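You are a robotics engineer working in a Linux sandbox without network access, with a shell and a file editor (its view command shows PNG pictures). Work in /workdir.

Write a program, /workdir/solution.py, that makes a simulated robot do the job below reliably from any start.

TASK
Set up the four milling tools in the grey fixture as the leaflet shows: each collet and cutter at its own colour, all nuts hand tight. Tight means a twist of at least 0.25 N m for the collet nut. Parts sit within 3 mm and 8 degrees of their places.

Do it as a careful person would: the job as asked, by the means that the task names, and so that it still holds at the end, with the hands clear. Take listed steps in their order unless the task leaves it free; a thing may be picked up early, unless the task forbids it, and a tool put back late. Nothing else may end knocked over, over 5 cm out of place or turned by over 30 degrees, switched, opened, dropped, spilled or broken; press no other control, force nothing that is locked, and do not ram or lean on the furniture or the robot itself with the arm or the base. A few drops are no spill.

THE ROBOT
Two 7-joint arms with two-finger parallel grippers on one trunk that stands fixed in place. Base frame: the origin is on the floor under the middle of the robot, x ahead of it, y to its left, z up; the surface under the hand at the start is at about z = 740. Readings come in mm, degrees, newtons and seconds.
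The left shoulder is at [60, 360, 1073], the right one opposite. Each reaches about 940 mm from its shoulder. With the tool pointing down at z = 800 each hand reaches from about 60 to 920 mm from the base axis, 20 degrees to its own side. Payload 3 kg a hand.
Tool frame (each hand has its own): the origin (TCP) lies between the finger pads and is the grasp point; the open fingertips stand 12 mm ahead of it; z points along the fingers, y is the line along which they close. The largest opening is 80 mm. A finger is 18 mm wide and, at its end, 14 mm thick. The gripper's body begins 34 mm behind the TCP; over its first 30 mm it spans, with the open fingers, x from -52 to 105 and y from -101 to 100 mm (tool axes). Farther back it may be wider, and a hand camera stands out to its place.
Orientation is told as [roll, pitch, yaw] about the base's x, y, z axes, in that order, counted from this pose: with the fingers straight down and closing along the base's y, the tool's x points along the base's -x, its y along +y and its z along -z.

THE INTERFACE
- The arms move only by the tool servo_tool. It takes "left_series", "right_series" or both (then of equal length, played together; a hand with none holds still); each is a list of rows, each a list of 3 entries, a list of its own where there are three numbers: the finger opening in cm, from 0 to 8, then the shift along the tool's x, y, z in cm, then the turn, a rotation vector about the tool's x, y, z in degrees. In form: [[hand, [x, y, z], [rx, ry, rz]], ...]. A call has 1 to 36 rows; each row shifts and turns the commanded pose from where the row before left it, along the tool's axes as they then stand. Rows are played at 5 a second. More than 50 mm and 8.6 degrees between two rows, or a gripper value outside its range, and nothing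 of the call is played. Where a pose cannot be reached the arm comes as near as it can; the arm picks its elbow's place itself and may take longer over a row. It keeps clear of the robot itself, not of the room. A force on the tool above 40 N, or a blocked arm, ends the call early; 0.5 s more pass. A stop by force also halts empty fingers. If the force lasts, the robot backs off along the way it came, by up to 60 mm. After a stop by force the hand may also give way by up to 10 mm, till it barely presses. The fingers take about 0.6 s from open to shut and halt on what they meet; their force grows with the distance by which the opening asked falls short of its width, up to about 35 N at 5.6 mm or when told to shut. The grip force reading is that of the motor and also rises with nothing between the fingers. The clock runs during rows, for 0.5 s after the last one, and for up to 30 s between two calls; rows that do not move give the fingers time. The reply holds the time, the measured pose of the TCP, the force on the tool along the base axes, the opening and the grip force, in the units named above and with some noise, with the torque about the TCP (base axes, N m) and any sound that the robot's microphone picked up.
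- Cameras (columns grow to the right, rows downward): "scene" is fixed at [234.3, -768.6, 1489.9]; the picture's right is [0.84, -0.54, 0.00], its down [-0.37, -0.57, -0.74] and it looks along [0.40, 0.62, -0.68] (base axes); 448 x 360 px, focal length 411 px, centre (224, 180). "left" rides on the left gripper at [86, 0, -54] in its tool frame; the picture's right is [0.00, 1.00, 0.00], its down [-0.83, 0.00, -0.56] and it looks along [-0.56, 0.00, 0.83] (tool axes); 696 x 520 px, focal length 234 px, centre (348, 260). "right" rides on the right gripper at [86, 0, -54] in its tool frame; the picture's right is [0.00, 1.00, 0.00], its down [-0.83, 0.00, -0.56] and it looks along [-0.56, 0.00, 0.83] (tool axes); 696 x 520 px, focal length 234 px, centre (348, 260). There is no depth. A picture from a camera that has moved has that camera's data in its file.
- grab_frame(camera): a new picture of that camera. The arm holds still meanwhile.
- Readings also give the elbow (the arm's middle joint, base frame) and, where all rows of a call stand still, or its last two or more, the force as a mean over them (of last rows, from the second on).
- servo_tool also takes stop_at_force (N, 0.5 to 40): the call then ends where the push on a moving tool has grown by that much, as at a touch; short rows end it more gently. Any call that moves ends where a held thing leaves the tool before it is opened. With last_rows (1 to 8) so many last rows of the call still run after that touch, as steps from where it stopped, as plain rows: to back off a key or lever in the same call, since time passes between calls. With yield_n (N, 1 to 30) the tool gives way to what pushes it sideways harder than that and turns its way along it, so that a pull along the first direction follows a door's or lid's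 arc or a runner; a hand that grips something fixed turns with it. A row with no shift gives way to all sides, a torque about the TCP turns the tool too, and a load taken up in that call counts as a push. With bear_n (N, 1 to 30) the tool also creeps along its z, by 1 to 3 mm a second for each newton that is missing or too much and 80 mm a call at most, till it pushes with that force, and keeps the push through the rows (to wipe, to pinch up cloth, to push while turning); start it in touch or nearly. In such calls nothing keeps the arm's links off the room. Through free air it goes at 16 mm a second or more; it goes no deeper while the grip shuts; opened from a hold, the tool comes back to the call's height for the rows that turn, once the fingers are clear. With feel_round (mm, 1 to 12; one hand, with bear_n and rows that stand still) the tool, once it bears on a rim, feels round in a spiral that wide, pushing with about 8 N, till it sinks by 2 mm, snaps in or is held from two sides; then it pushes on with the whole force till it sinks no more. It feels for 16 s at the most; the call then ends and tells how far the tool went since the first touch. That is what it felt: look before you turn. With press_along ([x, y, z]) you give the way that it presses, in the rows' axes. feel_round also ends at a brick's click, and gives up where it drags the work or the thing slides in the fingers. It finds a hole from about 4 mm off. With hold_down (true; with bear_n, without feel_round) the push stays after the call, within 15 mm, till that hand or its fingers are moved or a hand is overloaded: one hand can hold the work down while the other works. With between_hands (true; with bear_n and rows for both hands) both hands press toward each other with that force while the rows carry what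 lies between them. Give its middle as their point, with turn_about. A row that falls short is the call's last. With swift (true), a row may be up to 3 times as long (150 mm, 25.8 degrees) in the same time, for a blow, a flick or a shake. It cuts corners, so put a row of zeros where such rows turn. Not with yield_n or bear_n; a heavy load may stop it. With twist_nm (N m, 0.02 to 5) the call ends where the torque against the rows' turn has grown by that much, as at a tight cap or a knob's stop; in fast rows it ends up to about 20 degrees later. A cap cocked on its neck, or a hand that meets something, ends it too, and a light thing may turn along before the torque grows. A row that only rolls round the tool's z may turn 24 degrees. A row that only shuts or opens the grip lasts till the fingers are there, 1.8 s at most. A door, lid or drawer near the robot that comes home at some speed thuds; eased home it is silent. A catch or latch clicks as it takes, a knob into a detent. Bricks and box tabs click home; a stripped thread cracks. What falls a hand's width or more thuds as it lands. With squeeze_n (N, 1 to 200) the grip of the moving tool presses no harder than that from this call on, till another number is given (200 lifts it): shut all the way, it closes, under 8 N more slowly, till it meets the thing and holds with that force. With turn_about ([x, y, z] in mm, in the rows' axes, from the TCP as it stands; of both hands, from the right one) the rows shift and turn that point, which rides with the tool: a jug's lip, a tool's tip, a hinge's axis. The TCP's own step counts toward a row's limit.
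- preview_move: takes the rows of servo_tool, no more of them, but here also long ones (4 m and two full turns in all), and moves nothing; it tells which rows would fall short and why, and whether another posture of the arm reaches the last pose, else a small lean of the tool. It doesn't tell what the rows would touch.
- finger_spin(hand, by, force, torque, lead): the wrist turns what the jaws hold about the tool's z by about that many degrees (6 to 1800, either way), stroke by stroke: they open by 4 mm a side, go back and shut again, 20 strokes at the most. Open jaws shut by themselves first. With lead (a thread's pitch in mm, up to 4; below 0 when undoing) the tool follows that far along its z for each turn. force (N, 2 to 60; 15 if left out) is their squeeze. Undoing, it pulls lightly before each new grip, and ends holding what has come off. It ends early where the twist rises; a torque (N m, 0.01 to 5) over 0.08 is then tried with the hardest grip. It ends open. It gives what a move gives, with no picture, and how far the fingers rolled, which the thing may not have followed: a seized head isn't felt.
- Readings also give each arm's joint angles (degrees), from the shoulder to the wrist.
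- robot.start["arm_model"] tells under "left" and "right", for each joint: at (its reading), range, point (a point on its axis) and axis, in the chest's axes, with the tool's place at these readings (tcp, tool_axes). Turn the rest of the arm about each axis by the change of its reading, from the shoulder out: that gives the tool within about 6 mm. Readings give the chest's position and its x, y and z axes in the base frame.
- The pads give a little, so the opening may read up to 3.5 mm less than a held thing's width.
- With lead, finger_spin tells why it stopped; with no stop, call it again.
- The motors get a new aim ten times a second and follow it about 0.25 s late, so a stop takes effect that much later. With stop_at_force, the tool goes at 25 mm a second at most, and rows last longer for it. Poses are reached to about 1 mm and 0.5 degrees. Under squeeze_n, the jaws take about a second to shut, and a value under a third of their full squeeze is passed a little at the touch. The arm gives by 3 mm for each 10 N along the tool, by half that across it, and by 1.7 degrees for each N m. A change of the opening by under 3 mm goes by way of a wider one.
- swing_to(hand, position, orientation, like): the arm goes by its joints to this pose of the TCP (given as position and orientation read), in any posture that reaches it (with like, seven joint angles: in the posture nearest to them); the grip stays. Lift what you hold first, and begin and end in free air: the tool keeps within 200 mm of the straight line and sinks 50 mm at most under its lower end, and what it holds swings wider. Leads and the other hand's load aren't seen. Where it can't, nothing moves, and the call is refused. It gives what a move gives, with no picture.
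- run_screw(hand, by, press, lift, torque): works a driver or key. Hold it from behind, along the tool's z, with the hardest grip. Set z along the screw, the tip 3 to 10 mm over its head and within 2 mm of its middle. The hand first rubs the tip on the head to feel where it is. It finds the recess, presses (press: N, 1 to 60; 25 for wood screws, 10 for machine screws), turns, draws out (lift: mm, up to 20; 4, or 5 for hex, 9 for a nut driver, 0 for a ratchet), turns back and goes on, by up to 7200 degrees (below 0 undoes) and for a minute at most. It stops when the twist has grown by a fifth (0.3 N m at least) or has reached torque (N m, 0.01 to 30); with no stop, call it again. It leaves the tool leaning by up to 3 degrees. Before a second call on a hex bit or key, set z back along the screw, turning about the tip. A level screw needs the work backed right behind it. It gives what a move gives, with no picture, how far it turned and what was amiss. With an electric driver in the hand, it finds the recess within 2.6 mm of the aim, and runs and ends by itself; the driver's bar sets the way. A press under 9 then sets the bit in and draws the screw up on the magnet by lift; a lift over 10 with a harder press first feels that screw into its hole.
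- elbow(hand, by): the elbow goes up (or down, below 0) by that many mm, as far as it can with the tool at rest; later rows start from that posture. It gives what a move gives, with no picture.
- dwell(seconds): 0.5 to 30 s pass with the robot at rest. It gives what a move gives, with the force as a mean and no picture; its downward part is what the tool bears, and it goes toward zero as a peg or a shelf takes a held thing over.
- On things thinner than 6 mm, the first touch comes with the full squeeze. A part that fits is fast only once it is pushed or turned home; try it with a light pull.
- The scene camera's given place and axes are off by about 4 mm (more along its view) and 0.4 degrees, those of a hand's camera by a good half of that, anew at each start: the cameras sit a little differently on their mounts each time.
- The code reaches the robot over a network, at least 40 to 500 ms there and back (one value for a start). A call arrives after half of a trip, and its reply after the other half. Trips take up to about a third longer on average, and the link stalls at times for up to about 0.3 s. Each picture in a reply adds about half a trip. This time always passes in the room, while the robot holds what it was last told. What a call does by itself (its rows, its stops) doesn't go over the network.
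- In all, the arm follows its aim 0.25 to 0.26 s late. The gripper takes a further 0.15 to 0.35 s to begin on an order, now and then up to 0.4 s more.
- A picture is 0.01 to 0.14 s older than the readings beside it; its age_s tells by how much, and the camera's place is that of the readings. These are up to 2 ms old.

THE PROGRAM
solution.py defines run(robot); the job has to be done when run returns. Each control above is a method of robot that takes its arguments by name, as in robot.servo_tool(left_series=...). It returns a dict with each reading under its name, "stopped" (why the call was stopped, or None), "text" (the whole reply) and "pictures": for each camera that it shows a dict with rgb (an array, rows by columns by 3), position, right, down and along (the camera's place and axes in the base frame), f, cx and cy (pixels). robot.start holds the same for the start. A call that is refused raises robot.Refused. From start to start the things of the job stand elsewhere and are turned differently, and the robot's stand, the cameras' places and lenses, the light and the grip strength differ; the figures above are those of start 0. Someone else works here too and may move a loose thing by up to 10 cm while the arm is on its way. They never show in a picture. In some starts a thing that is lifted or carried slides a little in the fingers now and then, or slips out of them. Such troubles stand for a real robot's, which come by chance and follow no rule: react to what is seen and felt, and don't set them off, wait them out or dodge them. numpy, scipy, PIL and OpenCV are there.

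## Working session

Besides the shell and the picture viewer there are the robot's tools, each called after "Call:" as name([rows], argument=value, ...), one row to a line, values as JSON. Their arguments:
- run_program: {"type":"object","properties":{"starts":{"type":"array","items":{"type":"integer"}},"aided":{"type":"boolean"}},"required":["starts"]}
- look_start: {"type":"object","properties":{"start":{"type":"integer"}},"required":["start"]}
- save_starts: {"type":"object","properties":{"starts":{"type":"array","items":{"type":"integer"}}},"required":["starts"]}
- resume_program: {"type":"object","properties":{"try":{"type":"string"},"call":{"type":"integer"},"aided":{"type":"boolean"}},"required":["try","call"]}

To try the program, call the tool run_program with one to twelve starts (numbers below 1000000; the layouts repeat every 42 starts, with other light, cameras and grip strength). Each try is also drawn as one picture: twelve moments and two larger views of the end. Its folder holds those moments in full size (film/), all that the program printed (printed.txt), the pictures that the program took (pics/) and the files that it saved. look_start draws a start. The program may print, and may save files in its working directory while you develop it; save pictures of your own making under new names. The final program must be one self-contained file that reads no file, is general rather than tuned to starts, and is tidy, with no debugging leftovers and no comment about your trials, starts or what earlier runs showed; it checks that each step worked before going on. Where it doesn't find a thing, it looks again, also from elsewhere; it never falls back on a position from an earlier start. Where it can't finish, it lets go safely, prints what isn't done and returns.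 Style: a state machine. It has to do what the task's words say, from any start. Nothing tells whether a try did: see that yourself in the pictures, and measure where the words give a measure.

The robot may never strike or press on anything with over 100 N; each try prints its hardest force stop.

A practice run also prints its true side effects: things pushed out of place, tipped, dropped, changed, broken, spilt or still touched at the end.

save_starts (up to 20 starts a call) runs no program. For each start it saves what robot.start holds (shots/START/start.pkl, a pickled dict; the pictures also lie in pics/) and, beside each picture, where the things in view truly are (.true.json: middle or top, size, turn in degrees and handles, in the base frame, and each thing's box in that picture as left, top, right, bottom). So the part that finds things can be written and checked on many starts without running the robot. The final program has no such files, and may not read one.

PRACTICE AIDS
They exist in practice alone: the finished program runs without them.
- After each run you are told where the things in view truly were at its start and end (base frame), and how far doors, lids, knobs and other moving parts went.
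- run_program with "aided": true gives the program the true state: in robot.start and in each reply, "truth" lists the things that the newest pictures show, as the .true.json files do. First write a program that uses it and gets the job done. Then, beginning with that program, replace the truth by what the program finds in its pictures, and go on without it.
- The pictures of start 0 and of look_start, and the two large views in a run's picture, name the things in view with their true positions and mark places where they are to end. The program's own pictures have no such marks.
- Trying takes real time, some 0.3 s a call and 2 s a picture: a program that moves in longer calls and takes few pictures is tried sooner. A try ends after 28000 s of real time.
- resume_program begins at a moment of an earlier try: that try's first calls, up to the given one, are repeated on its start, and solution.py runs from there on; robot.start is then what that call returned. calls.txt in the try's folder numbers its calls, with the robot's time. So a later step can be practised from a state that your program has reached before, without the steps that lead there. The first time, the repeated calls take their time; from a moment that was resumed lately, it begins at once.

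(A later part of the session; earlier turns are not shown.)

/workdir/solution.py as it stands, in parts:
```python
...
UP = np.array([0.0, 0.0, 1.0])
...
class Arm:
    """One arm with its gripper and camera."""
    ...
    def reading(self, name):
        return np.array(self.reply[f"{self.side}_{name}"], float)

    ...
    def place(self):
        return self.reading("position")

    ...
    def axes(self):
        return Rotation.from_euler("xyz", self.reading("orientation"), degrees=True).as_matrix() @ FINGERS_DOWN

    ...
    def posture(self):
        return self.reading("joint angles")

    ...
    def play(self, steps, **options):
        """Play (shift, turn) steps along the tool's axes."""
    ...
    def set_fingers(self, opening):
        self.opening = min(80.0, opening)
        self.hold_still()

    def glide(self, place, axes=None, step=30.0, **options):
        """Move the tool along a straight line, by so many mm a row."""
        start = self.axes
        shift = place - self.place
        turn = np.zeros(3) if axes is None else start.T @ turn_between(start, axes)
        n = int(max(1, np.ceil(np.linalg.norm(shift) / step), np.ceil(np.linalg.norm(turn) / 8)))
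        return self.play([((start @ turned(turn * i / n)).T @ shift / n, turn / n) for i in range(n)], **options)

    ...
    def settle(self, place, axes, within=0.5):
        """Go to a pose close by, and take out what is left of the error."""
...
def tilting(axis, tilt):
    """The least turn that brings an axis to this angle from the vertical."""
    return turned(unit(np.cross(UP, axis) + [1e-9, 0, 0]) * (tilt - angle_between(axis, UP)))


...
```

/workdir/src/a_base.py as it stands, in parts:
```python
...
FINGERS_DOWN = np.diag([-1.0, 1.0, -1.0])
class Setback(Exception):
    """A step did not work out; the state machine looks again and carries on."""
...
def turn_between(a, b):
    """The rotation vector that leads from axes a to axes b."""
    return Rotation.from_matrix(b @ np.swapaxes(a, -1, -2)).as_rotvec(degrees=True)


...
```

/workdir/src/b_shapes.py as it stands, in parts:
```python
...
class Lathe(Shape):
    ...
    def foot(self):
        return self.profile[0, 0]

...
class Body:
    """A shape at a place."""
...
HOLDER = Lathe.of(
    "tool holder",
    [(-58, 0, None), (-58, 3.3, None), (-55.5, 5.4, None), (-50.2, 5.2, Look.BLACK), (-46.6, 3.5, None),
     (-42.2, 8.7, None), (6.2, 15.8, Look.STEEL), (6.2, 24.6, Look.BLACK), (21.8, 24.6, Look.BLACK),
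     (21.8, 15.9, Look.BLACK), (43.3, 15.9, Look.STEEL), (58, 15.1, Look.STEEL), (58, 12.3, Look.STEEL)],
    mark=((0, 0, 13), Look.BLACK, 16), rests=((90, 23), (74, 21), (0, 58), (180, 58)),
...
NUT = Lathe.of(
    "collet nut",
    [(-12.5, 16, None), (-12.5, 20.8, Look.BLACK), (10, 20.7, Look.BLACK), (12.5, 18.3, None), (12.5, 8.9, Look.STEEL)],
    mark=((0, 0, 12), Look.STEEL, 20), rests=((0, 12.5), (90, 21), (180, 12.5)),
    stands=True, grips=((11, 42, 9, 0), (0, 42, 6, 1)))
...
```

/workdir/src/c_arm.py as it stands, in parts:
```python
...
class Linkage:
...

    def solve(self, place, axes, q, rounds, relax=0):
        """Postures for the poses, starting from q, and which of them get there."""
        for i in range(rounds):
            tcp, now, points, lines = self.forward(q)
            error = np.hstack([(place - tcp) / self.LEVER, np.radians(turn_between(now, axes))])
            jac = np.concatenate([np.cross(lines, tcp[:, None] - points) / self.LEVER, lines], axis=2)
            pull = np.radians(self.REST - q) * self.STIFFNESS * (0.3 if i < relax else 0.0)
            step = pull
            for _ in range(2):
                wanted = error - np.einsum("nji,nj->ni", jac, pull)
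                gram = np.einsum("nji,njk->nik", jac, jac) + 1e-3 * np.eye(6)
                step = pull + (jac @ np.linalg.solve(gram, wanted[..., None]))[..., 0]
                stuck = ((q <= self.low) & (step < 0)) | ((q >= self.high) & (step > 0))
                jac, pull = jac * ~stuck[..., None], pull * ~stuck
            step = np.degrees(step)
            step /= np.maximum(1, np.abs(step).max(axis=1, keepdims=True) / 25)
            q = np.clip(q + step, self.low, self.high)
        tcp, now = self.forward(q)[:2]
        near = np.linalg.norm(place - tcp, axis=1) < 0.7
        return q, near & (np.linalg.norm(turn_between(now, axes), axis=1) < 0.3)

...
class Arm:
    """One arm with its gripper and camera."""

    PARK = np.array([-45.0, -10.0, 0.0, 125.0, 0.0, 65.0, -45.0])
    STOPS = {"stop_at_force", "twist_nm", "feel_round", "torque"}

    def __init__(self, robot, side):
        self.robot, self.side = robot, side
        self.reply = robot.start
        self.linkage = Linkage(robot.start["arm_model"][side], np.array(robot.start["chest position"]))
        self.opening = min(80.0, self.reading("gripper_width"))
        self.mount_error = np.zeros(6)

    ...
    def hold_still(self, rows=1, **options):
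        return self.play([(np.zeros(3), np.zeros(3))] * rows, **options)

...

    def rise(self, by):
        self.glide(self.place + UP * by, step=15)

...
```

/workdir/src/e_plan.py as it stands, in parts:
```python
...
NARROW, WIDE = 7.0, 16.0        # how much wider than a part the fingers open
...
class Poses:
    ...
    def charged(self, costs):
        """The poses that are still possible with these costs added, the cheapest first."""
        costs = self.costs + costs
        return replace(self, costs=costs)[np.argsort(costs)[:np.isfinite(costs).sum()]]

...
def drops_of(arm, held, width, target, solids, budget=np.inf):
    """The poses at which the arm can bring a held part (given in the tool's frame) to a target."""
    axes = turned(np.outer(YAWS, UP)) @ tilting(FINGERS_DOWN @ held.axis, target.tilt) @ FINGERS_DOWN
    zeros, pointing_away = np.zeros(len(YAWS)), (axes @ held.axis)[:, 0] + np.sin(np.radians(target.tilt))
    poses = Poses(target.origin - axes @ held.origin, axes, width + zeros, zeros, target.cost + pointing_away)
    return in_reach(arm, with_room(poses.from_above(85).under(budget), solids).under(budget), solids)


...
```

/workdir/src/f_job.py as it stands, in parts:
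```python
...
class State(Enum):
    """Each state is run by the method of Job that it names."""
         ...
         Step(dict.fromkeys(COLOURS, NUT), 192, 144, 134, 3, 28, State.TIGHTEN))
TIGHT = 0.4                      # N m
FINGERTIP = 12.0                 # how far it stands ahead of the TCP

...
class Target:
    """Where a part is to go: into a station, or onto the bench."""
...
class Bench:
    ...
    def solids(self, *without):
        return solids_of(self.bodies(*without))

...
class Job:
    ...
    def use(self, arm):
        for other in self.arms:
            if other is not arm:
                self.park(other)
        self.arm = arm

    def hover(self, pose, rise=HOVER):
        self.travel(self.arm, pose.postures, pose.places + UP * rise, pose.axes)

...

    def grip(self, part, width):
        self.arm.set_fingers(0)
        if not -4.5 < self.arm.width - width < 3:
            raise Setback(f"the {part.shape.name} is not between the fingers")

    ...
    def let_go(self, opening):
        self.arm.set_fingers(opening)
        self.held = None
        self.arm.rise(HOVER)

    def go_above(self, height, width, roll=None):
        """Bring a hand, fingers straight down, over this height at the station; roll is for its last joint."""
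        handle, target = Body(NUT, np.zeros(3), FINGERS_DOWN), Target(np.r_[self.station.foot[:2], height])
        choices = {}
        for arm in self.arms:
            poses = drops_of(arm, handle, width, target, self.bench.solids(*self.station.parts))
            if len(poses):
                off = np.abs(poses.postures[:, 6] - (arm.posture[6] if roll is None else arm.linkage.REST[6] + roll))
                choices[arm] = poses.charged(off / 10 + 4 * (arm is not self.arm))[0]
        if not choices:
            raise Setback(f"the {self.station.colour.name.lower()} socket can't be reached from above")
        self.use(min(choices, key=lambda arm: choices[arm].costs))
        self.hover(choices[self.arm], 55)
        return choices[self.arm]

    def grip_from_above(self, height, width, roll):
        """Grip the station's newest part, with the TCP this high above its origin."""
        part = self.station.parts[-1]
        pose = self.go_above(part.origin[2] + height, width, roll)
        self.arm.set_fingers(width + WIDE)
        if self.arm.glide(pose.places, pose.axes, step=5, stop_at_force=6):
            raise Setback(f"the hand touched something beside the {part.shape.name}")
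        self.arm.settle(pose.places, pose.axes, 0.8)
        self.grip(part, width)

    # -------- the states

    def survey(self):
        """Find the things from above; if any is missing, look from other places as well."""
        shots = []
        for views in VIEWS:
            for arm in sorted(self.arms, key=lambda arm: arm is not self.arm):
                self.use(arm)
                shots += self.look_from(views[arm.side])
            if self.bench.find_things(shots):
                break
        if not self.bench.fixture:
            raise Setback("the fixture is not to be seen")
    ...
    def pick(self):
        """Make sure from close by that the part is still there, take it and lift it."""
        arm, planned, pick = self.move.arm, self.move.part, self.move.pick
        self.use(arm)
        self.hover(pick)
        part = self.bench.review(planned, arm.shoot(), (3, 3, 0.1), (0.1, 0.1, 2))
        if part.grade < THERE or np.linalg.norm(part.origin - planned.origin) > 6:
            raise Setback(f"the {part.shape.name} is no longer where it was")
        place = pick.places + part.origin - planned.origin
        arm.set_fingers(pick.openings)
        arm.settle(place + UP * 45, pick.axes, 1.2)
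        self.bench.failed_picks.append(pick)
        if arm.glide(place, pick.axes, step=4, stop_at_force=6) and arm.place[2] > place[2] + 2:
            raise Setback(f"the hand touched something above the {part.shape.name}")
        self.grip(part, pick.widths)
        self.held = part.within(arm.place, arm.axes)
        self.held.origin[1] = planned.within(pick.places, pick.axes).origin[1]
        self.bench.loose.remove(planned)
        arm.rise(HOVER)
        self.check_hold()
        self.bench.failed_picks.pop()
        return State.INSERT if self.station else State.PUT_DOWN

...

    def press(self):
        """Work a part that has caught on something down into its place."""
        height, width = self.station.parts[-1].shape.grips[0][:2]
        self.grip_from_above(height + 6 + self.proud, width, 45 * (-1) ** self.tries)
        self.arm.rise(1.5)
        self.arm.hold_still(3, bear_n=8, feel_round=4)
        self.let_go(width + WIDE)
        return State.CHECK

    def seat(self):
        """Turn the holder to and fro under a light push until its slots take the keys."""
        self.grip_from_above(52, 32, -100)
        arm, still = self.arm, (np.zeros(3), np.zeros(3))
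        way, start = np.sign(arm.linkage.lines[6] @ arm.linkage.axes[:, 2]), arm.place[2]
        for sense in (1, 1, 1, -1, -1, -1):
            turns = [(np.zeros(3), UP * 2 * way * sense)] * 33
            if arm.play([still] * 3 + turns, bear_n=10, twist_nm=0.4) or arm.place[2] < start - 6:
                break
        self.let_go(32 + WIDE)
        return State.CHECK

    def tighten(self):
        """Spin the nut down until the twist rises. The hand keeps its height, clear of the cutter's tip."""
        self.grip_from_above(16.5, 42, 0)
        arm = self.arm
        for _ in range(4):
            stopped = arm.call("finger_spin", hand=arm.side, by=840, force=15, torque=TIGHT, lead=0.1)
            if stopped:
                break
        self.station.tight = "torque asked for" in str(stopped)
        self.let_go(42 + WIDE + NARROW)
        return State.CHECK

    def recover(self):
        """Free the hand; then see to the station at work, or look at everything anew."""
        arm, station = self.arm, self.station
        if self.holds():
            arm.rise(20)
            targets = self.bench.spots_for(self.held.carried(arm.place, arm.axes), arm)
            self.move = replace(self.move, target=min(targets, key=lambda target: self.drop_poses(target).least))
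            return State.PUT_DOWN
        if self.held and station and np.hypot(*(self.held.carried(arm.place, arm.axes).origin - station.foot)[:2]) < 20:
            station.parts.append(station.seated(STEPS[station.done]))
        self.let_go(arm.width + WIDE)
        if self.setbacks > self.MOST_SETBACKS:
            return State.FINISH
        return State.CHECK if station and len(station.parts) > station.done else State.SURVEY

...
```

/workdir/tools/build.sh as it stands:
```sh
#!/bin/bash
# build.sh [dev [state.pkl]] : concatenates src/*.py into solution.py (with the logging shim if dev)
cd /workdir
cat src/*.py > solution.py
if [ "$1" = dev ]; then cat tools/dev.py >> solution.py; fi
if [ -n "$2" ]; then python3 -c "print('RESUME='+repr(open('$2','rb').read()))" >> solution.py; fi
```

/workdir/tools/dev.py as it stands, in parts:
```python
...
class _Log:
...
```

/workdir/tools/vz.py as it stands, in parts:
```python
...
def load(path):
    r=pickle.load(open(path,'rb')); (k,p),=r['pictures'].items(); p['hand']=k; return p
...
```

```bash
cd /workdir; cut -c1-175 runs/015_start1/printed.txt | head -66 | sed 's/  */ /g'
```

```text
start 947.5 [ 629.3 -255.2 960.4] [ 0.1 -0.1 170. ] j7 -158.7 F [0.1 0.5 0.1] Tz 0.01 w 27.7 0.1 [(880.0, 145.0)] 
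rolled 950.8 [ 629.4 -256.2 944.3] [ 0.1 -0.1 -178.9] j7 -169.3 F [ 0.5 0.2 -0.3] Tz 0.03 w 53.5 0.1 [(880.0, 145.0)] 
down 954.9 [ 630.1 -254.8 890.7] [ 0.1 -0.1 -178.9] j7 -168.5 F [-1. -0.7 0.8] Tz -0.01 w 53.5 0.2 [(880.0, 145.0)] 
stroke 960.3 [ 629.6 -255.9 889.7] [ -0.1 -0.1 -58.9] j7 56.6 F [ 0.7 0.4 -0.4] Tz -0.01 w 41.6 27.2 [(879.0, -95.0)] 
 back 963.6 [ 628.6 -255.1 892. ] [ 0.5 0.2 -178.9] j7 -168.1 F [-0.1 0.3 -0.3] Tz -0.02 w 54.5 0.0 [(879.0, -95.0)] 
stroke 970.3 [ 629.9 -255.8 889.7] [ 0. 0. -59.1] j7 56.6 F [ 2.5 -1.4 -0.8] Tz 0.03 w 41.4 27.6 [(878.0, 25.0)] 
 back 973.6 [ 630.2 -255.3 890.8] [ -0.1 0.1 -178.5] j7 -169.3 F [ 0.4 -1. 1.2] Tz 0.03 w 54.4 0.0 [(878.0, 25.0)] 
stroke 979.0 [ 629.7 -255.2 889.9] [ 0. 0.1 -58.8] j7 56.3 F [0.7 0.1 0.3] Tz -0.02 w 41.5 26.6 [(877.0, 145.0)] 
 back 983.1 [ 630.3 -255.3 890.3] [ -0.1 -0.3 -179.1] j7 -168.9 F [-0.6 -0.1 0. ] Tz -0.02 w 54.6 0.2 [(877.0, 145.0)] 
stroke 988.4 [ 629.6 -255.4 889.8] [ -0.1 0.2 -58.7] j7 56.1 F [ 0.1 0.4 -0.8] Tz 0.00 w 41.6 27.3 [(877.0, -95.0)] 
 back 991.8 [ 629.6 -255.6 891.7] [ -0.1 -0.4 -178.6] j7 -169.6 F [ 0.3 -0.4 -0.6] Tz -0.05 w 54.4 0.0 [(876.0, -95.0)] 
stroke 1000.9 [ 629.7 -256. 888.7] [ 0. -0.1 -59.3] j7 56.3 F [ 0. 0.2 -0.2] Tz 0.03 w 41.4 27.6 [(875.0, 25.0)] 
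 back 1004.2 [ 629.7 -255.3 890.6] [ 0.3 0. -178.5] j7 -169.2 F [-0.3 -0.4 -0.6] Tz 0.01 w 54.7 0.0 [(875.0, 25.0)] 
stroke 1009.2 [ 630. -256. 889.4] [ 0. -0.2 -59.1] j7 56.3 F [ 0.8 0.4 -2. ] Tz 0.02 w 41.7 26.7 [(874.0, 145.0)] 
 back 1013.1 [ 630.2 -255.4 889.9] [ 0.3 0.2 -179. ] j7 -168.7 F [0.2 0.5 0.2] Tz -0.03 w 54.2 0.0 [(874.0, 145.0)] 
stroke 1016.2 [ 630.6 -255.6 889.9] [ 0.1 0.2 157.6] j7 -146.3 F [ 1.5 -1.4 0.1] Tz -0.01 w 40.2 24.3 [(874.0, 142.0)] stopped in row 3 (right hand): the torqu
regrip 1019.4 [ 630.7 -255.6 889.9] [ 0.2 0.2 157.5] j7 -146.2 F [-0.1 0. 0.5] Tz -0.05 w 40.2 27.3 [(874.0, 142.0)] 
 step -0.5 1020.4 [ 630.6 -255.6 889.9] [ 0.2 0.2 157.9] j7 -146.6 F [0.6 0.8 0.4] Tz 0.03 w 40.2 26.7 [(874.0, 143.0)] 
 step -0.5 1021.4 [ 630.6 -255.6 889.9] [ 0.2 0.2 158.3] j7 -147.0 F [-0.1 0.5 -0.1] Tz 0.01 w 40.2 26.9 [(874.0, 143.0)] 
 step -0.5 1022.3 [ 630.6 -255.6 889.9] [ 0.2 0.2 158.8] j7 -147.4 F [ 0.6 -1. -0.9] Tz -0.02 w 40.2 26.7 [(874.0, 144.0)] 
 step -0.5 1023.2 [ 630.6 -255.6 889.9] [ 0.2 0.2 159.3] j7 -147.9 F [-0.3 0.5 0.1] Tz -0.12 w 40.2 27.0 [(874.0, 144.0)] 
 step -0.5 1024.2 [ 630.6 -255.7 889.9] [ 0.1 0.2 159.7] j7 -148.3 F [1.1 1.9 0.2] Tz -0.08 w 40.2 27.2 [(874.0, 144.0)] 
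 step -0.5 1025.1 [ 630.6 -255.7 890. ] [ 0.1 0.2 160.1] j7 -148.7 F [ 2.5 2.1 -0.9] Tz -0.06 w 40.2 26.4 [(874.0, 145.0)] 
 step -0.5 1026.1 [ 630.6 -256. 890. ] [ 0.1 0.2 160.7] j7 -149.3 F [1.4 2.3 0.2] Tz -0.08 w 40.2 27.0 [(874.0, 145.0)] 
 step -0.5 1027.0 [ 630.5 -255.9 890. ] [ 0.2 0.3 161. ] j7 -149.5 F [ 2.1 -0.3 -1.2] Tz -0.08 w 40.2 26.8 [(874.0, 146.0)] 
regrip 1029.9 [ 630.3 -255.8 889.9] [ 0.2 0.3 161.6] j7 -149.9 F [-0.1 -0.2 0.2] Tz -0.05 w 40.2 27.3 [(874.0, 146.0)] 
 step +0.7 1030.8 [ 630.3 -255.8 889.9] [ 0.2 0.3 160.8] j7 -149.2 F [ 0. 0. -0.4] Tz -0.02 w 40.2 27.2 [(874.0, 145.0)] 
 step +0.7 1031.8 [ 630.4 -255.9 889.9] [ 0.2 0.3 160.3] j7 -148.7 F [ 1.2 0.4 -0.3] Tz 0.05 w 40.2 27.3 [(874.0, 145.0)] 
 step +0.7 1032.7 [ 630.4 -255.8 889.9] [ 0.2 0.3 159.5] j7 -148.0 F [-1.4 0.7 1.1] Tz 0.07 w 40.2 27.0 [(874.0, 144.0)] 
 step +0.7 1033.7 [ 630.4 -255.8 889.9] [ 0.2 0.4 158.8] j7 -147.2 F [ 0. -0.3 -0.1] Tz 0.02 w 40.2 27.2 [(874.0, 143.0)] 
 step +0.7 1034.6 [ 630.3 -255.8 889.9] [ 0.2 0.4 158. ] j7 -146.5 F [-0.1 -0.5 0.8] Tz 0.04 w 40.2 27.1 [(874.0, 143.0)] 
 step +0.7 1035.5 [ 630.3 -255.8 889.9] [ 0.2 0.4 157.4] j7 -145.9 F [-0.3 -1. 0.5] Tz 0.05 w 40.2 27.4 [(874.0, 142.0)] 
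 step +0.7 1036.5 [ 630.3 -255.7 889.9] [ 0.3 0.3 156.8] j7 -145.2 F [-1.4 -2.1 0.3] Tz 0.06 w 40.2 27.0 [(874.0, 141.0)] 
 step +0.7 1037.4 [ 630.3 -255.8 889.9] [ 0.3 0.4 155.9] j7 -144.4 F [ 0.1 -0.7 -0.9] Tz 0.06 w 40.2 26.8 [(874.0, 140.0)] 
 step +0.7 1038.4 [ 630.3 -255.8 889.9] [ 0.3 0.3 155.4] j7 -144.0 F [ 0.3 -0.9 -0.5] Tz 0.03 w 40.2 27.0 [(874.0, 140.0)] 
 step +0.7 1039.3 [ 630.3 -255.8 889.9] [ 0.3 0.3 154.7] j7 -143.3 F [-0.2 -0.7 -0.4] Tz 0.15 w 40.2 27.0 [(874.0, 139.0)] 
 step +0.7 1040.2 [ 630.2 -255.8 889.9] [ 0.3 0.4 154. ] j7 -142.6 F [ 2.3 -1.5 0.5] Tz 0.13 w 40.2 27.1 [(874.0, 139.0)] 
 step +0.7 1041.2 [ 630.2 -255.8 889.9] [ 0.2 0.4 153.1] j7 -141.8 F [ 3.4 -0.8 -0.1] Tz 0.16 w 40.2 26.6 [(874.0, 138.0)] 
 step +0.7 1042.1 [ 630.2 -255.8 889.8] [ 0.2 0.4 152.6] j7 -141.3 F [ 0.4 0. -0.4] Tz 0.14 w 40.2 27.1 [(874.0, 137.0)] 
 step +0.7 1043.1 [ 630.2 -255.8 889.8] [ 0.2 0.4 152.1] j7 -140.8 F [-0.2 0.1 -0.1] Tz 0.05 w 40.2 26.8 [(874.0, 137.0)] 
regrip 1046.3 [ 630.3 -255.8 889.8] [ 0.2 0.4 151.5] j7 -140.2 F [ 0.6 -0.4 -1. ] Tz -0.05 w 40.0 27.1 [(874.0, 136.0)] 
 step -0.5 1047.2 [ 630.3 -255.8 889.8] [ 0.2 0.4 152. ] j7 -140.7 F [-0.1 -1. 0.7] Tz -0.08 w 40.0 27.2 [(874.0, 137.0)] 
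 step -0.5 1048.1 [ 630.3 -255.7 889.8] [ 0.2 0.4 152.5] j7 -141.2 F [-0.5 -0.5 1.3] Tz 0.02 w 40.0 27.1 [(874.0, 137.0)] 
 step -0.5 1049.1 [ 630.3 -255.7 889.8] [ 0.2 0.4 153. ] j7 -141.7 F [0.7 0.5 0.2] Tz 0.01 w 40.0 26.9 [(874.0, 138.0)] 
 step -0.5 1050.0 [ 630.3 -255.7 889.8] [ 0.2 0.4 153.5] j7 -142.1 F [-0.3 0.5 1. ] Tz 0.03 w 40.0 26.8 [(874.0, 138.0)] 
 step -0.5 1051.0 [ 630.3 -255.6 889.8] [ 0.2 0.4 154.1] j7 -142.6 F [0.1 0. 0.4] Tz 0.02 w 40.0 27.9 [(874.0, 139.0)] 
 step -0.5 1051.9 [ 630.3 -255.6 889.8] [ 0.2 0.4 154.5] j7 -143.1 F [0.1 0.4 0.4] Tz -0.03 w 40.0 27.4 [(874.0, 139.0)] 
 step -0.5 1052.8 [ 630.4 -255.6 889.8] [ 0.2 0.4 155. ] j7 -143.5 F [-0.5 0.2 0.8] Tz -0.06 w 40.0 26.8 [(874.0, 140.0)] 
 step -0.5 1053.8 [ 630.3 -255.6 889.8] [ 0.2 0.4 155.5] j7 -143.9 F [-0.1 0. 0.3] Tz -0.05 w 40.0 26.9 [(874.0, 140.0)] 
 step -0.5 1054.7 [ 630.3 -255.6 889.8] [ 0.2 0.4 155.9] j7 -144.3 F [-0.2 0.2 0.6] Tz -0.07 w 40.0 27.3 [(874.0, 141.0)] 
 step -0.5 1055.6 [ 630.3 -255.6 889.8] [ 0.2 0.4 156.3] j7 -144.7 F [-0.6 -0.7 -0.2] Tz -0.12 w 40.0 27.0 [(874.0, 141.0)] 
regrip 1058.7 [ 630.3 -255.6 889.8] [ 0.2 0.4 156.8] j7 -145.2 F [ 0.1 1. -0.4] Tz 0.05 w 40.6 26.8 [(874.0, 141.0)] 
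slow 1062.2 [ 630.1 -255.3 889.8] [ 0.2 0.5 143.1] j7 -132.0 F [-1.1 -0.6 0.7] Tz 0.02 w 40.6 26.7 [(874.0, 128.0)] stopped in row 8 (right hand): the torqu
regrip 1065.7 [ 630.1 -255.3 889.8] [ 0.2 0.5 143.1] j7 -132.0 F [0.4 0.4 0. ] Tz 0.05 w 40.4 26.6 [(874.0, 128.0)] 
 step -0.5 1066.7 [ 629.9 -255.5 889.9] [ 0.2 0.5 143.6] j7 -132.5 F [ 0.3 0.2 -0.5] Tz -0.05 w 40.4 26.5 [(874.0, 129.0)] 
 step -0.5 1067.6 [ 629.9 -255.5 889.9] [ 0.2 0.5 144.1] j7 -133.0 F [-0.8 -0.5 -0.6] Tz 0.01 w 40.4 27.4 [(874.0, 129.0)] 
 step -0.5 1068.5 [ 629.6 -255.3 889.9] [ 0.2 0.5 144.6] j7 -133.4 F [ 2.1 -1.2 0.1] Tz 0.03 w 40.4 27.3 [(874.0, 130.0)] 
 step -0.5 1069.5 [ 629.6 -255.2 889.9] [ 0.2 0.5 145.1] j7 -133.8 F [-1.5 0. 3.8] Tz -0.06 w 40.4 26.9 [(874.0, 130.0)] 
 step -0.5 1070.5 [ 629.6 -255.2 889.9] [ 0.2 0.5 145.5] j7 -134.3 F [-0.9 -0.2 3.8] Tz -0.11 w 40.4 26.7 [(874.0, 131.0)] 
 step -0.5 1071.4 [ 629.7 -255.2 889.9] [ 0.2 0.5 145.9] j7 -134.7 F [0.1 0.1 1.8] Tz -0.07 w 40.4 27.0 [(874.0, 131.0)] 
 step -0.5 1072.3 [ 629.9 -255.2 889.9] [ 0.1 0.5 146.4] j7 -135.2 F [ 0.3 -0.6 2.9] Tz 0.00 w 40.4 27.1 [(874.0, 132.0)] 
 step -0.5 1073.2 [ 630. -255.2 889.9] [ 0.1 0.5 146.8] j7 -135.6 F [ 3.5 1.2 -0.9] Tz -0.16 w 40.4 27.0 [(874.0, 132.0)] 
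```

```bash
cd /workdir; cat src/*.py tools/dev.py > solution.py; cat >> solution.py <<'E'

def run(robot):
    global _L
    _L=_Log(robot); arm=Arm(_L,'right'); Z=np.zeros(3); t0=_tm.time(); f=open('o.txt','w')
    def show(tag,st=None):
        nut=[t['yaw'] for t in _L.truth or [] if ('nut' in t['name'] or 'holder' in t['name']) and abs(t['centre'][1]+256)<9]
        print(tag,'z',arm.place[2],'yaw',arm.reading('orientation')[2],'Tz %.2f'%arm.reading('torque')[2],'w',arm.width,nut,st[8:17] if st else '',arm.reply.get('sound',''),file=f,flush=True)
    P=np.array([630,-255.5,890.5])
    arm.set_fingers(54)
    arm.glide(P+UP*55)
    d=-45-125-arm.posture[6]; n=int(abs(d)/24)+1
    arm.play([(Z,UP*d/n)]*n)
    A=tilting(-arm.axes[:,2],0)@arm.axes
    arm.glide(P,A,step=10); arm.settle(P,A,.8)
    for i in range(6):
        arm.set_fingers(0)
        st=arm.play([(Z,UP*24)]*10,twist_nm=.2); show('stroke',st)
        if st: break
        arm.opening=54; arm.play([(Z,Z)]+[(Z,-UP*24)]*10); arm.settle(P,A,1.2)
    def turn(d,n,tw):
        arm.set_fingers(54); arm.set_fingers(0); y=arm.reading('orientation')[2]
        st=arm.play([(Z,UP*d)]*n,twist_nm=tw); show('%+.1f x%d tw %.2f went %.1f'%(d,n,tw,(y-arm.reading('orientation')[2]+180)%360-180),st)
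    for tw in (.1,.2,.3,.4): turn(1,30,tw)
    for tw in (.1,.2,.25,.3,.35,.4,.5): turn(-1,10,tw)
    for tw in (.35,.5,.6,.7,.9): turn(2,20,tw)
    for tw in (.2,.3,.4,.5,.6): turn(-1,10,tw)
E
```

```text
(no output)
```

Call:
resume_program(try="014_start1", call=460, aided=true)

```text
start 1: the program ran to its end; ended at 1142 s after 93 calls; force stops 0; side effects: tool nut3 is still touched; picture: runs/016_start1/film.png
truly, at the start (base frame, mm): tool holder middle [486.0, 111.0, 763.0], turned -140.0 degrees; red collet middle [709.0, -319.0, 757.0], turned 62.0 degrees; ball nose cutter middle [639.0, -480.0, 779.0], turned -177.0 degrees; tool holder middle [486.0, -52.0, 763.0], turned -32.0 degrees; yellow collet middle [534.0, -214.0, 757.0], turned -158.0 degrees; taper cutter middle [759.0, -474.0, 781.0], turned -177.0 degrees; tool holder middle [421.0, 246.0, 763.0], turned 45.0 degrees; green collet middle [825.0, -374.0, 757.0], turned 14.0 degrees; end cutter middle [579.0, -483.0, 781.0], turned -177.0 degrees; tool holder middle [699.0, -55.0, 763.0], turned -39.0 degrees; blue collet middle [615.0, -353.0, 751.0], turned 175.0 degrees; roughing cutter middle [699.0, -477.0, 780.0], turned -177.0 degrees; collet nut middle [733.0, 72.0, 752.0], turned -73.0 degrees; collet nut middle [827.0, -18.0, 752.0], turned 21.0 degrees; collet nut middle [736.0, -184.0, 752.0], turned 136.0 degrees; collet nut middle [775.0, -296.0, 752.0], turned 114.0 degrees
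truly, at the end (base frame, mm): tool holder middle [630.0, 15.0, 814.0], turned -88.0 degrees; red collet middle [630.0, 15.0, 865.0], turned 112.0 degrees; tool holder middle [630.0, -166.0, 814.0], turned 90.0 degrees; tool holder middle [630.0, -75.0, 814.0], turned 91.0 degrees; green collet middle [630.0, -166.0, 865.0], turned 65.0 degrees; end cutter middle [630.0, -166.0, 883.0], turned -116.0 degrees; tool holder middle [630.0, -255.0, 814.0], turned 92.0 degrees; blue collet middle [630.0, -255.0, 865.0], turned 115.0 degrees; roughing cutter middle [631.0, -255.0, 882.0], turned -134.0 degrees; collet nut middle [733.0, 72.0, 752.0], turned -73.0 degrees; collet nut middle [827.0, -18.0, 752.0], turned 21.0 degrees; collet nut middle [736.0, -184.0, 752.0], turned 136.0 degrees; collet nut middle [630.0, -255.0, 874.0], turned 126.0 degrees; collet block middle [668.0, -448.0, 750.0], turned -87.0 degrees; leaflet middle [978.0, -207.0, 873.0], turned -88.0 degrees; riser pin middle [638.0, 903.0, 780.0], turned 180.0 degrees
```

```bash
cd /workdir; cat runs/016_start1/o.txt
```

```text
stroke z 889.7 yaw -58.9 Tz -0.01 w 41.6 [88.0, -95.0]  
stroke z 889.7 yaw -59.1 Tz 0.03 w 41.4 [88.0, 25.0]  
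stroke z 889.9 yaw -58.8 Tz -0.02 w 41.5 [88.0, 145.0]  
stroke z 889.8 yaw -58.7 Tz 0.00 w 41.6 [88.0, -95.0]  
stroke z 888.7 yaw -59.3 Tz 0.03 w 41.4 [88.0, 25.0]  
stroke z 889.7 yaw -58.9 Tz 0.00 w 41.3 [89.0, 145.0]  
+1.0 x30 tw 0.10 went 3.5 z 890.1 yaw 177.3 Tz 0.03 w 41.1 [88.0, 142.0] in row 5  
+1.0 x30 tw 0.20 went 10.5 z 890.1 yaw 166.8 Tz -0.02 w 41.4 [88.0, 131.0] in row 12 
+1.0 x30 tw 0.30 went 1.5 z 890.1 yaw 165.3 Tz 0.02 w 41.4 [88.0, 130.0] in row 3  
+1.0 x30 tw 0.40 went 2.6 z 890.1 yaw 162.8 Tz 0.04 w 41.2 [88.0, 127.0] in row 4  
-1.0 x10 tw 0.10 went -4.0 z 889.9 yaw 166.8 Tz 0.01 w 41.3 [92.0, 131.0] in row 5  
-1.0 x10 tw 0.20 went -8.9 z 890.0 yaw 175.7 Tz -0.02 w 40.5 [91.0, 131.0] in row 10 
-1.0 x10 tw 0.25 went -0.7 z 890.1 yaw 176.3 Tz -0.04 w 40.2 [91.0, 131.0] in row 3  
-1.0 x10 tw 0.30 went -1.0 z 890.1 yaw 177.3 Tz 0.04 w 40.5 [91.0, 132.0] in row 4  
-1.0 x10 tw 0.35 went -9.9 z 890.1 yaw -172.8 Tz -0.10 w 40.2 [92.0, 142.0]  
-1.0 x10 tw 0.40 went -9.8 z 890.2 yaw -163.0 Tz -0.03 w 40.1 [92.0, 152.0]  
-1.0 x10 tw 0.50 went -9.6 z 890.3 yaw -152.9 Tz 0.01 w 40.4 [92.0, 162.0]  
+2.0 x20 tw 0.35 went 34.0 z 890.4 yaw 173.1 Tz 0.05 w 40.4 [88.0, 129.0] in row 18 
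+2.0 x20 tw 0.50 went 3.9 z 890.4 yaw 169.2 Tz 0.05 w 40.3 [88.0, 125.0] in row 3  
+2.0 x20 tw 0.60 went 39.3 z 890.3 yaw 130.0 Tz 0.34 w 41.1 [88.0, 122.0]  
+2.0 x20 tw 0.70 went 39.7 z 890.4 yaw 89.7 Tz 0.26 w 41.6 [88.0, 122.0]  
+2.0 x20 tw 0.90 went 40.0 z 890.7 yaw 49.2 Tz -0.02 w 40.9 [88.0, 121.0]  
-1.0 x10 tw 0.20 went -3.8 z 890.6 yaw 53.0 Tz 0.01 w 40.6 [92.0, 125.0] in row 6  
-1.0 x10 tw 0.30 went -0.3 z 890.6 yaw 53.3 Tz -0.02 w 40.6 [92.0, 125.0] in row 3  
-1.0 x10 tw 0.40 went -0.4 z 890.6 yaw 53.7 Tz -0.09 w 40.5 [92.0, 125.0] in row 3  
-1.0 x10 tw 0.50 went -0.4 z 890.5 yaw 54.1 Tz 0.03 w 40.7 [92.0, 126.0] in row 3  
-1.0 x10 tw 0.60 went -9.6 z 890.4 yaw 63.7 Tz -0.30 w 41.4 [92.0, 126.0]  
```

```bash
cd /workdir; python3 - <<'E'
s=open('src/f_job.py').read()
a=s.index('    def go_above'); b=s.index('    # -------- the states')
s=s[:a]+'''    def go_above(self, height, width, roll=None):
        """Bring a hand, fingers straight down and rolled about so far, over this height at the station."""
        handle, target = Body(NUT, np.zeros(3), FINGERS_DOWN), Target(np.r_[self.station.foot[:2], height])
        choices = {}
        for arm in self.arms:
            poses = drops_of(arm, handle, width, target, self.bench.solids(*self.station.parts))
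            if len(poses):
                off = arm.linkage.roll(poses.postures) - (arm.linkage.roll(arm.posture) if roll is None else roll)
                choices[arm] = poses.charged(np.abs(off) / 10 + 4 * (arm is not self.arm))[0]
        if not choices:
            raise Setback(f"the {self.station.colour.name.lower()} socket can't be reached from above")
        self.use(min(choices, key=lambda arm: choices[arm].costs))
        self.hover(choices[self.arm], 55)
        return choices[self.arm]

    def reach_round(self, height, width, roll):
        """Put the open fingers round the station's newest part, with the TCP this high above its origin."""
        part = self.station.parts[-1]
        pose = self.go_above(part.origin[2] + height, width, roll)
        self.arm.set_fingers(width + WIDE)
        if self.arm.glide(pose.places, pose.axes, step=5, stop_at_force=6):
            raise Setback(f"the hand touched something beside the {part.shape.name}")
        self.arm.settle(pose.places, pose.axes, 1.0)
        return pose

    def turn_nut(self, pose, by, step, twist):
        """Roll back to the pose, grip the nut anew and turn it on; returns whether the twist rose that far."""
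        arm = self.arm
        arm.opening = pose.widths + WIDE
        ahead = (turn_between(arm.axes, pose.axes)[2] + 20) % 360 - 20
        if ahead > 2:
            arm.roll(-ahead, 24)
        arm.settle(pose.places, pose.axes, 1.3)
        self.grip(NUT, pose.widths)
        return bool(arm.roll(by, step, twist_nm=twist))

'''+s[b:]
s=s.replace('''    def grip(self, part, width):''','''    def grip(self, shape, width):''').replace('''f"the {part.shape.name} is not between the fingers"''','''f"the {shape.name} is not between the fingers"''').replace("self.grip(part, pick.widths)","self.grip(part.shape, pick.widths)")
a=s.index('    def press(self)'); b=s.index('    def recover(self)')
s=s[:a]+'''    def press(self):
        """Work a part that has caught on something down into its place."""
        shape = self.station.parts[-1].shape
        height, width = shape.grips[0][:2]
        self.reach_round(height + 4 + self.proud, width, 45 * (-1) ** self.tries)
        self.grip(shape, width)
        self.arm.rise(1.5)
        self.arm.hold_still(3, bear_n=8, feel_round=4)
        self.let_go(width + WIDE)
        return State.CHECK

    def seat(self):
        """Turn the holder to and fro under a light push until its slots take the keys."""
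        pose = self.reach_round(52, 32, -100)
        self.grip(HOLDER, 32)
        for way in (1, 1, 1, -1, -1, -1):
            if self.arm.roll(66 * way, 2, wait=3, bear_n=10, twist_nm=0.4) or self.arm.place[2] < pose.places[2] - 6:
                break
        self.let_go(32 + WIDE)
        return State.CHECK

    def tighten(self):
        """Run the nut down, pull it tight slowly, and prove it. The hand keeps its height, clear of the cutters."""
        pose = self.reach_round(17, 42, -132)
        for _ in range(9):
            if self.turn_nut(pose, 264, 24, PROOF_TWIST):
                self.turn_nut(pose, 40, 2, FULL_TWIST)
                self.station.tight = self.turn_nut(pose, 14, 1, PROOF_TWIST)
                if self.station.tight:
                    break
        self.let_go(42 + WIDE)
        return State.CHECK

'''+s[b:]
s=s.replace("TIGHT = 0.4                      # N m\n","FULL_TWIST, PROOF_TWIST = 0.5, 0.33    # N m: what a nut is pulled up with, and what it must then withstand\n")
open('src/f_job.py','w').write(s)
s=open('src/c_arm.py').read()
s=s.replace('''    def solve(self, place''','''    def roll(self, q):
        """How far postures have the tool rolled about its z from the middle of the wrist's range."""
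        return (q[..., 6] - self.REST[6]) * np.sign(self.lines[6] @ self.axes[:, 2])

    def solve(self, place''')
s=s.replace('''    def rise(self, by):''','''    def roll(self, by, step, wait=1, **options):
        """Wait so many rows, then roll the tool about its z by so many degrees a row."""
        n = int(np.ceil(abs(by) / step))
        return self.play([(np.zeros(3), np.zeros(3))] * wait + [(np.zeros(3), UP * by / n)] * n, **options)

    def rise(self, by):''')
s=s.replace(', "feel_round", "torque"}',', "feel_round"}')
open('src/c_arm.py','w').write(s)
E
tools/build.sh dev; cd tools; python3 - <<'E'
import pickle,glob
for p in sorted(glob.glob('../runs/01[234]*/log.pkl')):
    m=0
    with open(p,'rb') as f:
        while True:
            try: n,k,r=pickle.load(f)
            except EOFError: break
            m=max(m,r.get('left_grasp_force',0),r.get('right_grasp_force',0))
    print(p,m)
E
```

```text
../runs/012_start0/log.pkl 36.1
../runs/013_start2/log.pkl 32.7
../runs/013_start24/log.pkl 27.9
../runs/014_start1/log.pkl 27.6
```

Call:
run_program(starts=[12,15], aided=true)

```text
start 12: the program ran to its end; ended at 1569 s after 744 calls; force stops 0; side effects: none; picture: runs/017_start12/film.png
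truly, at the start (base frame, mm): tool holder middle [428.0, 190.0, 763.0], turned -51.0 degrees; red collet middle [670.0, -400.0, 763.0], turned -160.0 degrees; ball nose cutter middle [634.0, -477.0, 779.0], turned -160.0 degrees; tool holder middle [827.0, 244.0, 763.0], turned -114.0 degrees; yellow collet middle [605.0, -273.0, 757.0], turned 150.0 degrees; taper cutter middle [747.0, -436.0, 781.0], turned -160.0 degrees; tool holder middle [698.0, 319.0, 804.0], turned 0.0 degrees; green collet middle [735.0, -256.0, 757.0], turned -146.0 degrees; end cutter middle [578.0, -498.0, 781.0], turned -160.0 degrees; tool holder middle [586.0, 150.0, 763.0], turned -108.0 degrees; blue collet middle [555.0, -238.0, 757.0], turned -164.0 degrees; roughing cutter middle [691.0, -456.0, 780.0], turned -160.0 degrees; collet nut middle [792.0, 49.0, 752.0], turned 52.0 degrees; collet nut middle [752.0, -29.0, 752.0], turned -170.0 degrees; collet nut middle [769.0, -110.0, 752.0], turned 59.0 degrees; collet nut middle [760.0, -194.0, 752.0], turned 149.0 degrees
truly, at the end (base frame, mm): tool holder middle [630.0, -206.0, 814.0], turned 89.0 degrees; red collet middle [630.0, 66.0, 865.0], turned -92.0 degrees; ball nose cutter middle [630.0, 66.0, 881.0], turned -70.0 degrees; tool holder middle [630.0, -24.0, 814.0], turned 88.0 degrees; yellow collet middle [630.0, -25.0, 865.0], turned -161.0 degrees; taper cutter middle [630.0, -24.0, 883.0], turned -90.0 degrees; tool holder middle [630.0, 66.0, 814.0], turned -92.0 degrees; end cutter middle [631.0, -115.0, 883.0], turned -91.0 degrees; tool holder middle [630.0, -115.0, 814.0], turned -92.0 degrees; roughing cutter middle [631.0, -206.0, 882.0], turned -119.0 degrees; collet nut middle [630.0, 66.0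, 874.0], turned -14.0 degrees; collet nut middle [630.0, -24.0, 874.0], turned -174.0 degrees; collet nut middle [630.0, -206.0, 874.0], turned 46.0 degrees; collet nut middle [630.0, -115.0, 874.0], turned 135.0 degrees
Setback in pick: the yellow collet is no longer where it was

start 15: the program ran to its end; ended at 2685 s after 1279 calls; force stops 0; side effects: none; picture: runs/017_start15/film.png
truly, at the start (base frame, mm): tool holder middle [473.0, 58.0, 763.0], turned 161.0 degrees; red collet middle [697.0, -100.0, 757.0], turned -52.0 degrees; ball nose cutter middle [640.0, -383.0, 779.0], turned -171.0 degrees; tool holder middle [831.0, 177.0, 763.0], turned 88.0 degrees; yellow collet middle [482.0, -132.0, 757.0], turned -13.0 degrees; taper cutter middle [759.0, -364.0, 781.0], turned -171.0 degrees; tool holder middle [821.0, 315.0, 763.0], turned 55.0 degrees; green collet middle [790.0, -288.0, 757.0], turned -61.0 degrees; end cutter middle [581.0, -392.0, 781.0], turned -171.0 degrees; tool holder middle [551.0, 169.0, 763.0], turned 134.0 degrees; blue collet middle [667.0, -268.0, 751.0], turned 59.0 degrees; roughing cutter middle [699.0, -373.0, 780.0], turned -171.0 degrees; collet nut middle [743.0, 33.0, 752.0], turned -94.0 degrees; collet nut middle [750.0, -46.0, 752.0], turned -90.0 degrees; collet nut middle [825.0, -37.0, 752.0], turned 49.0 degrees; collet nut middle [831.0, -119.0, 752.0], turned -88.0 degrees
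truly, at the end (base frame, mm): tool holder middle [630.0, -155.0, 814.0], turned 89.0 degrees; ball nose cutter middle [630.0, 115.0, 881.0], turned -104.0 degrees; tool holder middle [630.0, 115.0, 814.0], turned 88.0 degrees; yellow collet middle [630.0, 26.0, 865.0], turned 13.0 degrees; taper cutter middle [630.0, 26.0, 883.0], turned -108.0 degrees; tool holder middle [630.0, -65.0, 814.0], turned 88.0 degrees; end cutter middle [630.0, -65.0, 883.0], turned -88.0 degrees; tool holder middle [630.0, 25.0, 814.0], turned -92.0 degrees; roughing cutter middle [631.0, -155.0, 882.0], turned -144.0 degrees; collet nut middle [630.0, 115.0, 874.0], turned -114.0 degrees; collet nut middle [630.0, -155.0, 874.0], turned -137.0 degrees; collet nut middle [630.0, 25.0, 874.0], turned -8.0 degrees; collet nut middle [630.0, -65.0, 874.0], turned -126.0 degrees
Setback in put_down: the left arm was stopped: stopped in row 4 (left hand): the held thing left the tool; the commanded pose is now the measured one
Setback in pick: the blue cutter has slipped out of the hand
Setback in pick: the collet nut has slipped out of the hand
```

```bash
cd /workdir; ls runs | tail -8; wc -l src/*.py solution.py; cat tools/tr.sh; cat tools/build.sh
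```

```text
012_start0
013_start2
013_start24
014_start1
015_start1
016_start1
017_start12
017_start15
    73 src/a_base.py
   309 src/b_shapes.py
   179 src/c_arm.py
   313 src/d_vision.py
   160 src/e_plan.py
   573 src/f_job.py
  1692 solution.py
  3299 total
#!/bin/bash
# compact trace
sed -e 's/stopped in row/row/; s/(left hand): //; s/(right hand): //; s/the force on the tool changed by as [a-z]*/touch/; s/the torque grew by the amount asked; t[a-z]*/twist/; s/servo_ //; s/\[.stop_at_force.\]//; s/  */ /g; s/tool holder/holder/; s/collet nut/nut/; s/ cpu=[0-9]*//' $1/trace.txt | grep -v 'choose$' | cut -c1-170
#!/bin/bash
# build.sh [dev [state.pkl]] : concatenates src/*.py into solution.py (with the logging shim if dev)
cd /workdir
cat src/*.py > solution.py
if [ "$1" = dev ]; then cat tools/dev.py >> solution.py; fi
if [ -n "$2" ]; then python3 -c "print('RESUME='+repr(open('$2','rb').read()))" >> solution.py; fi
```

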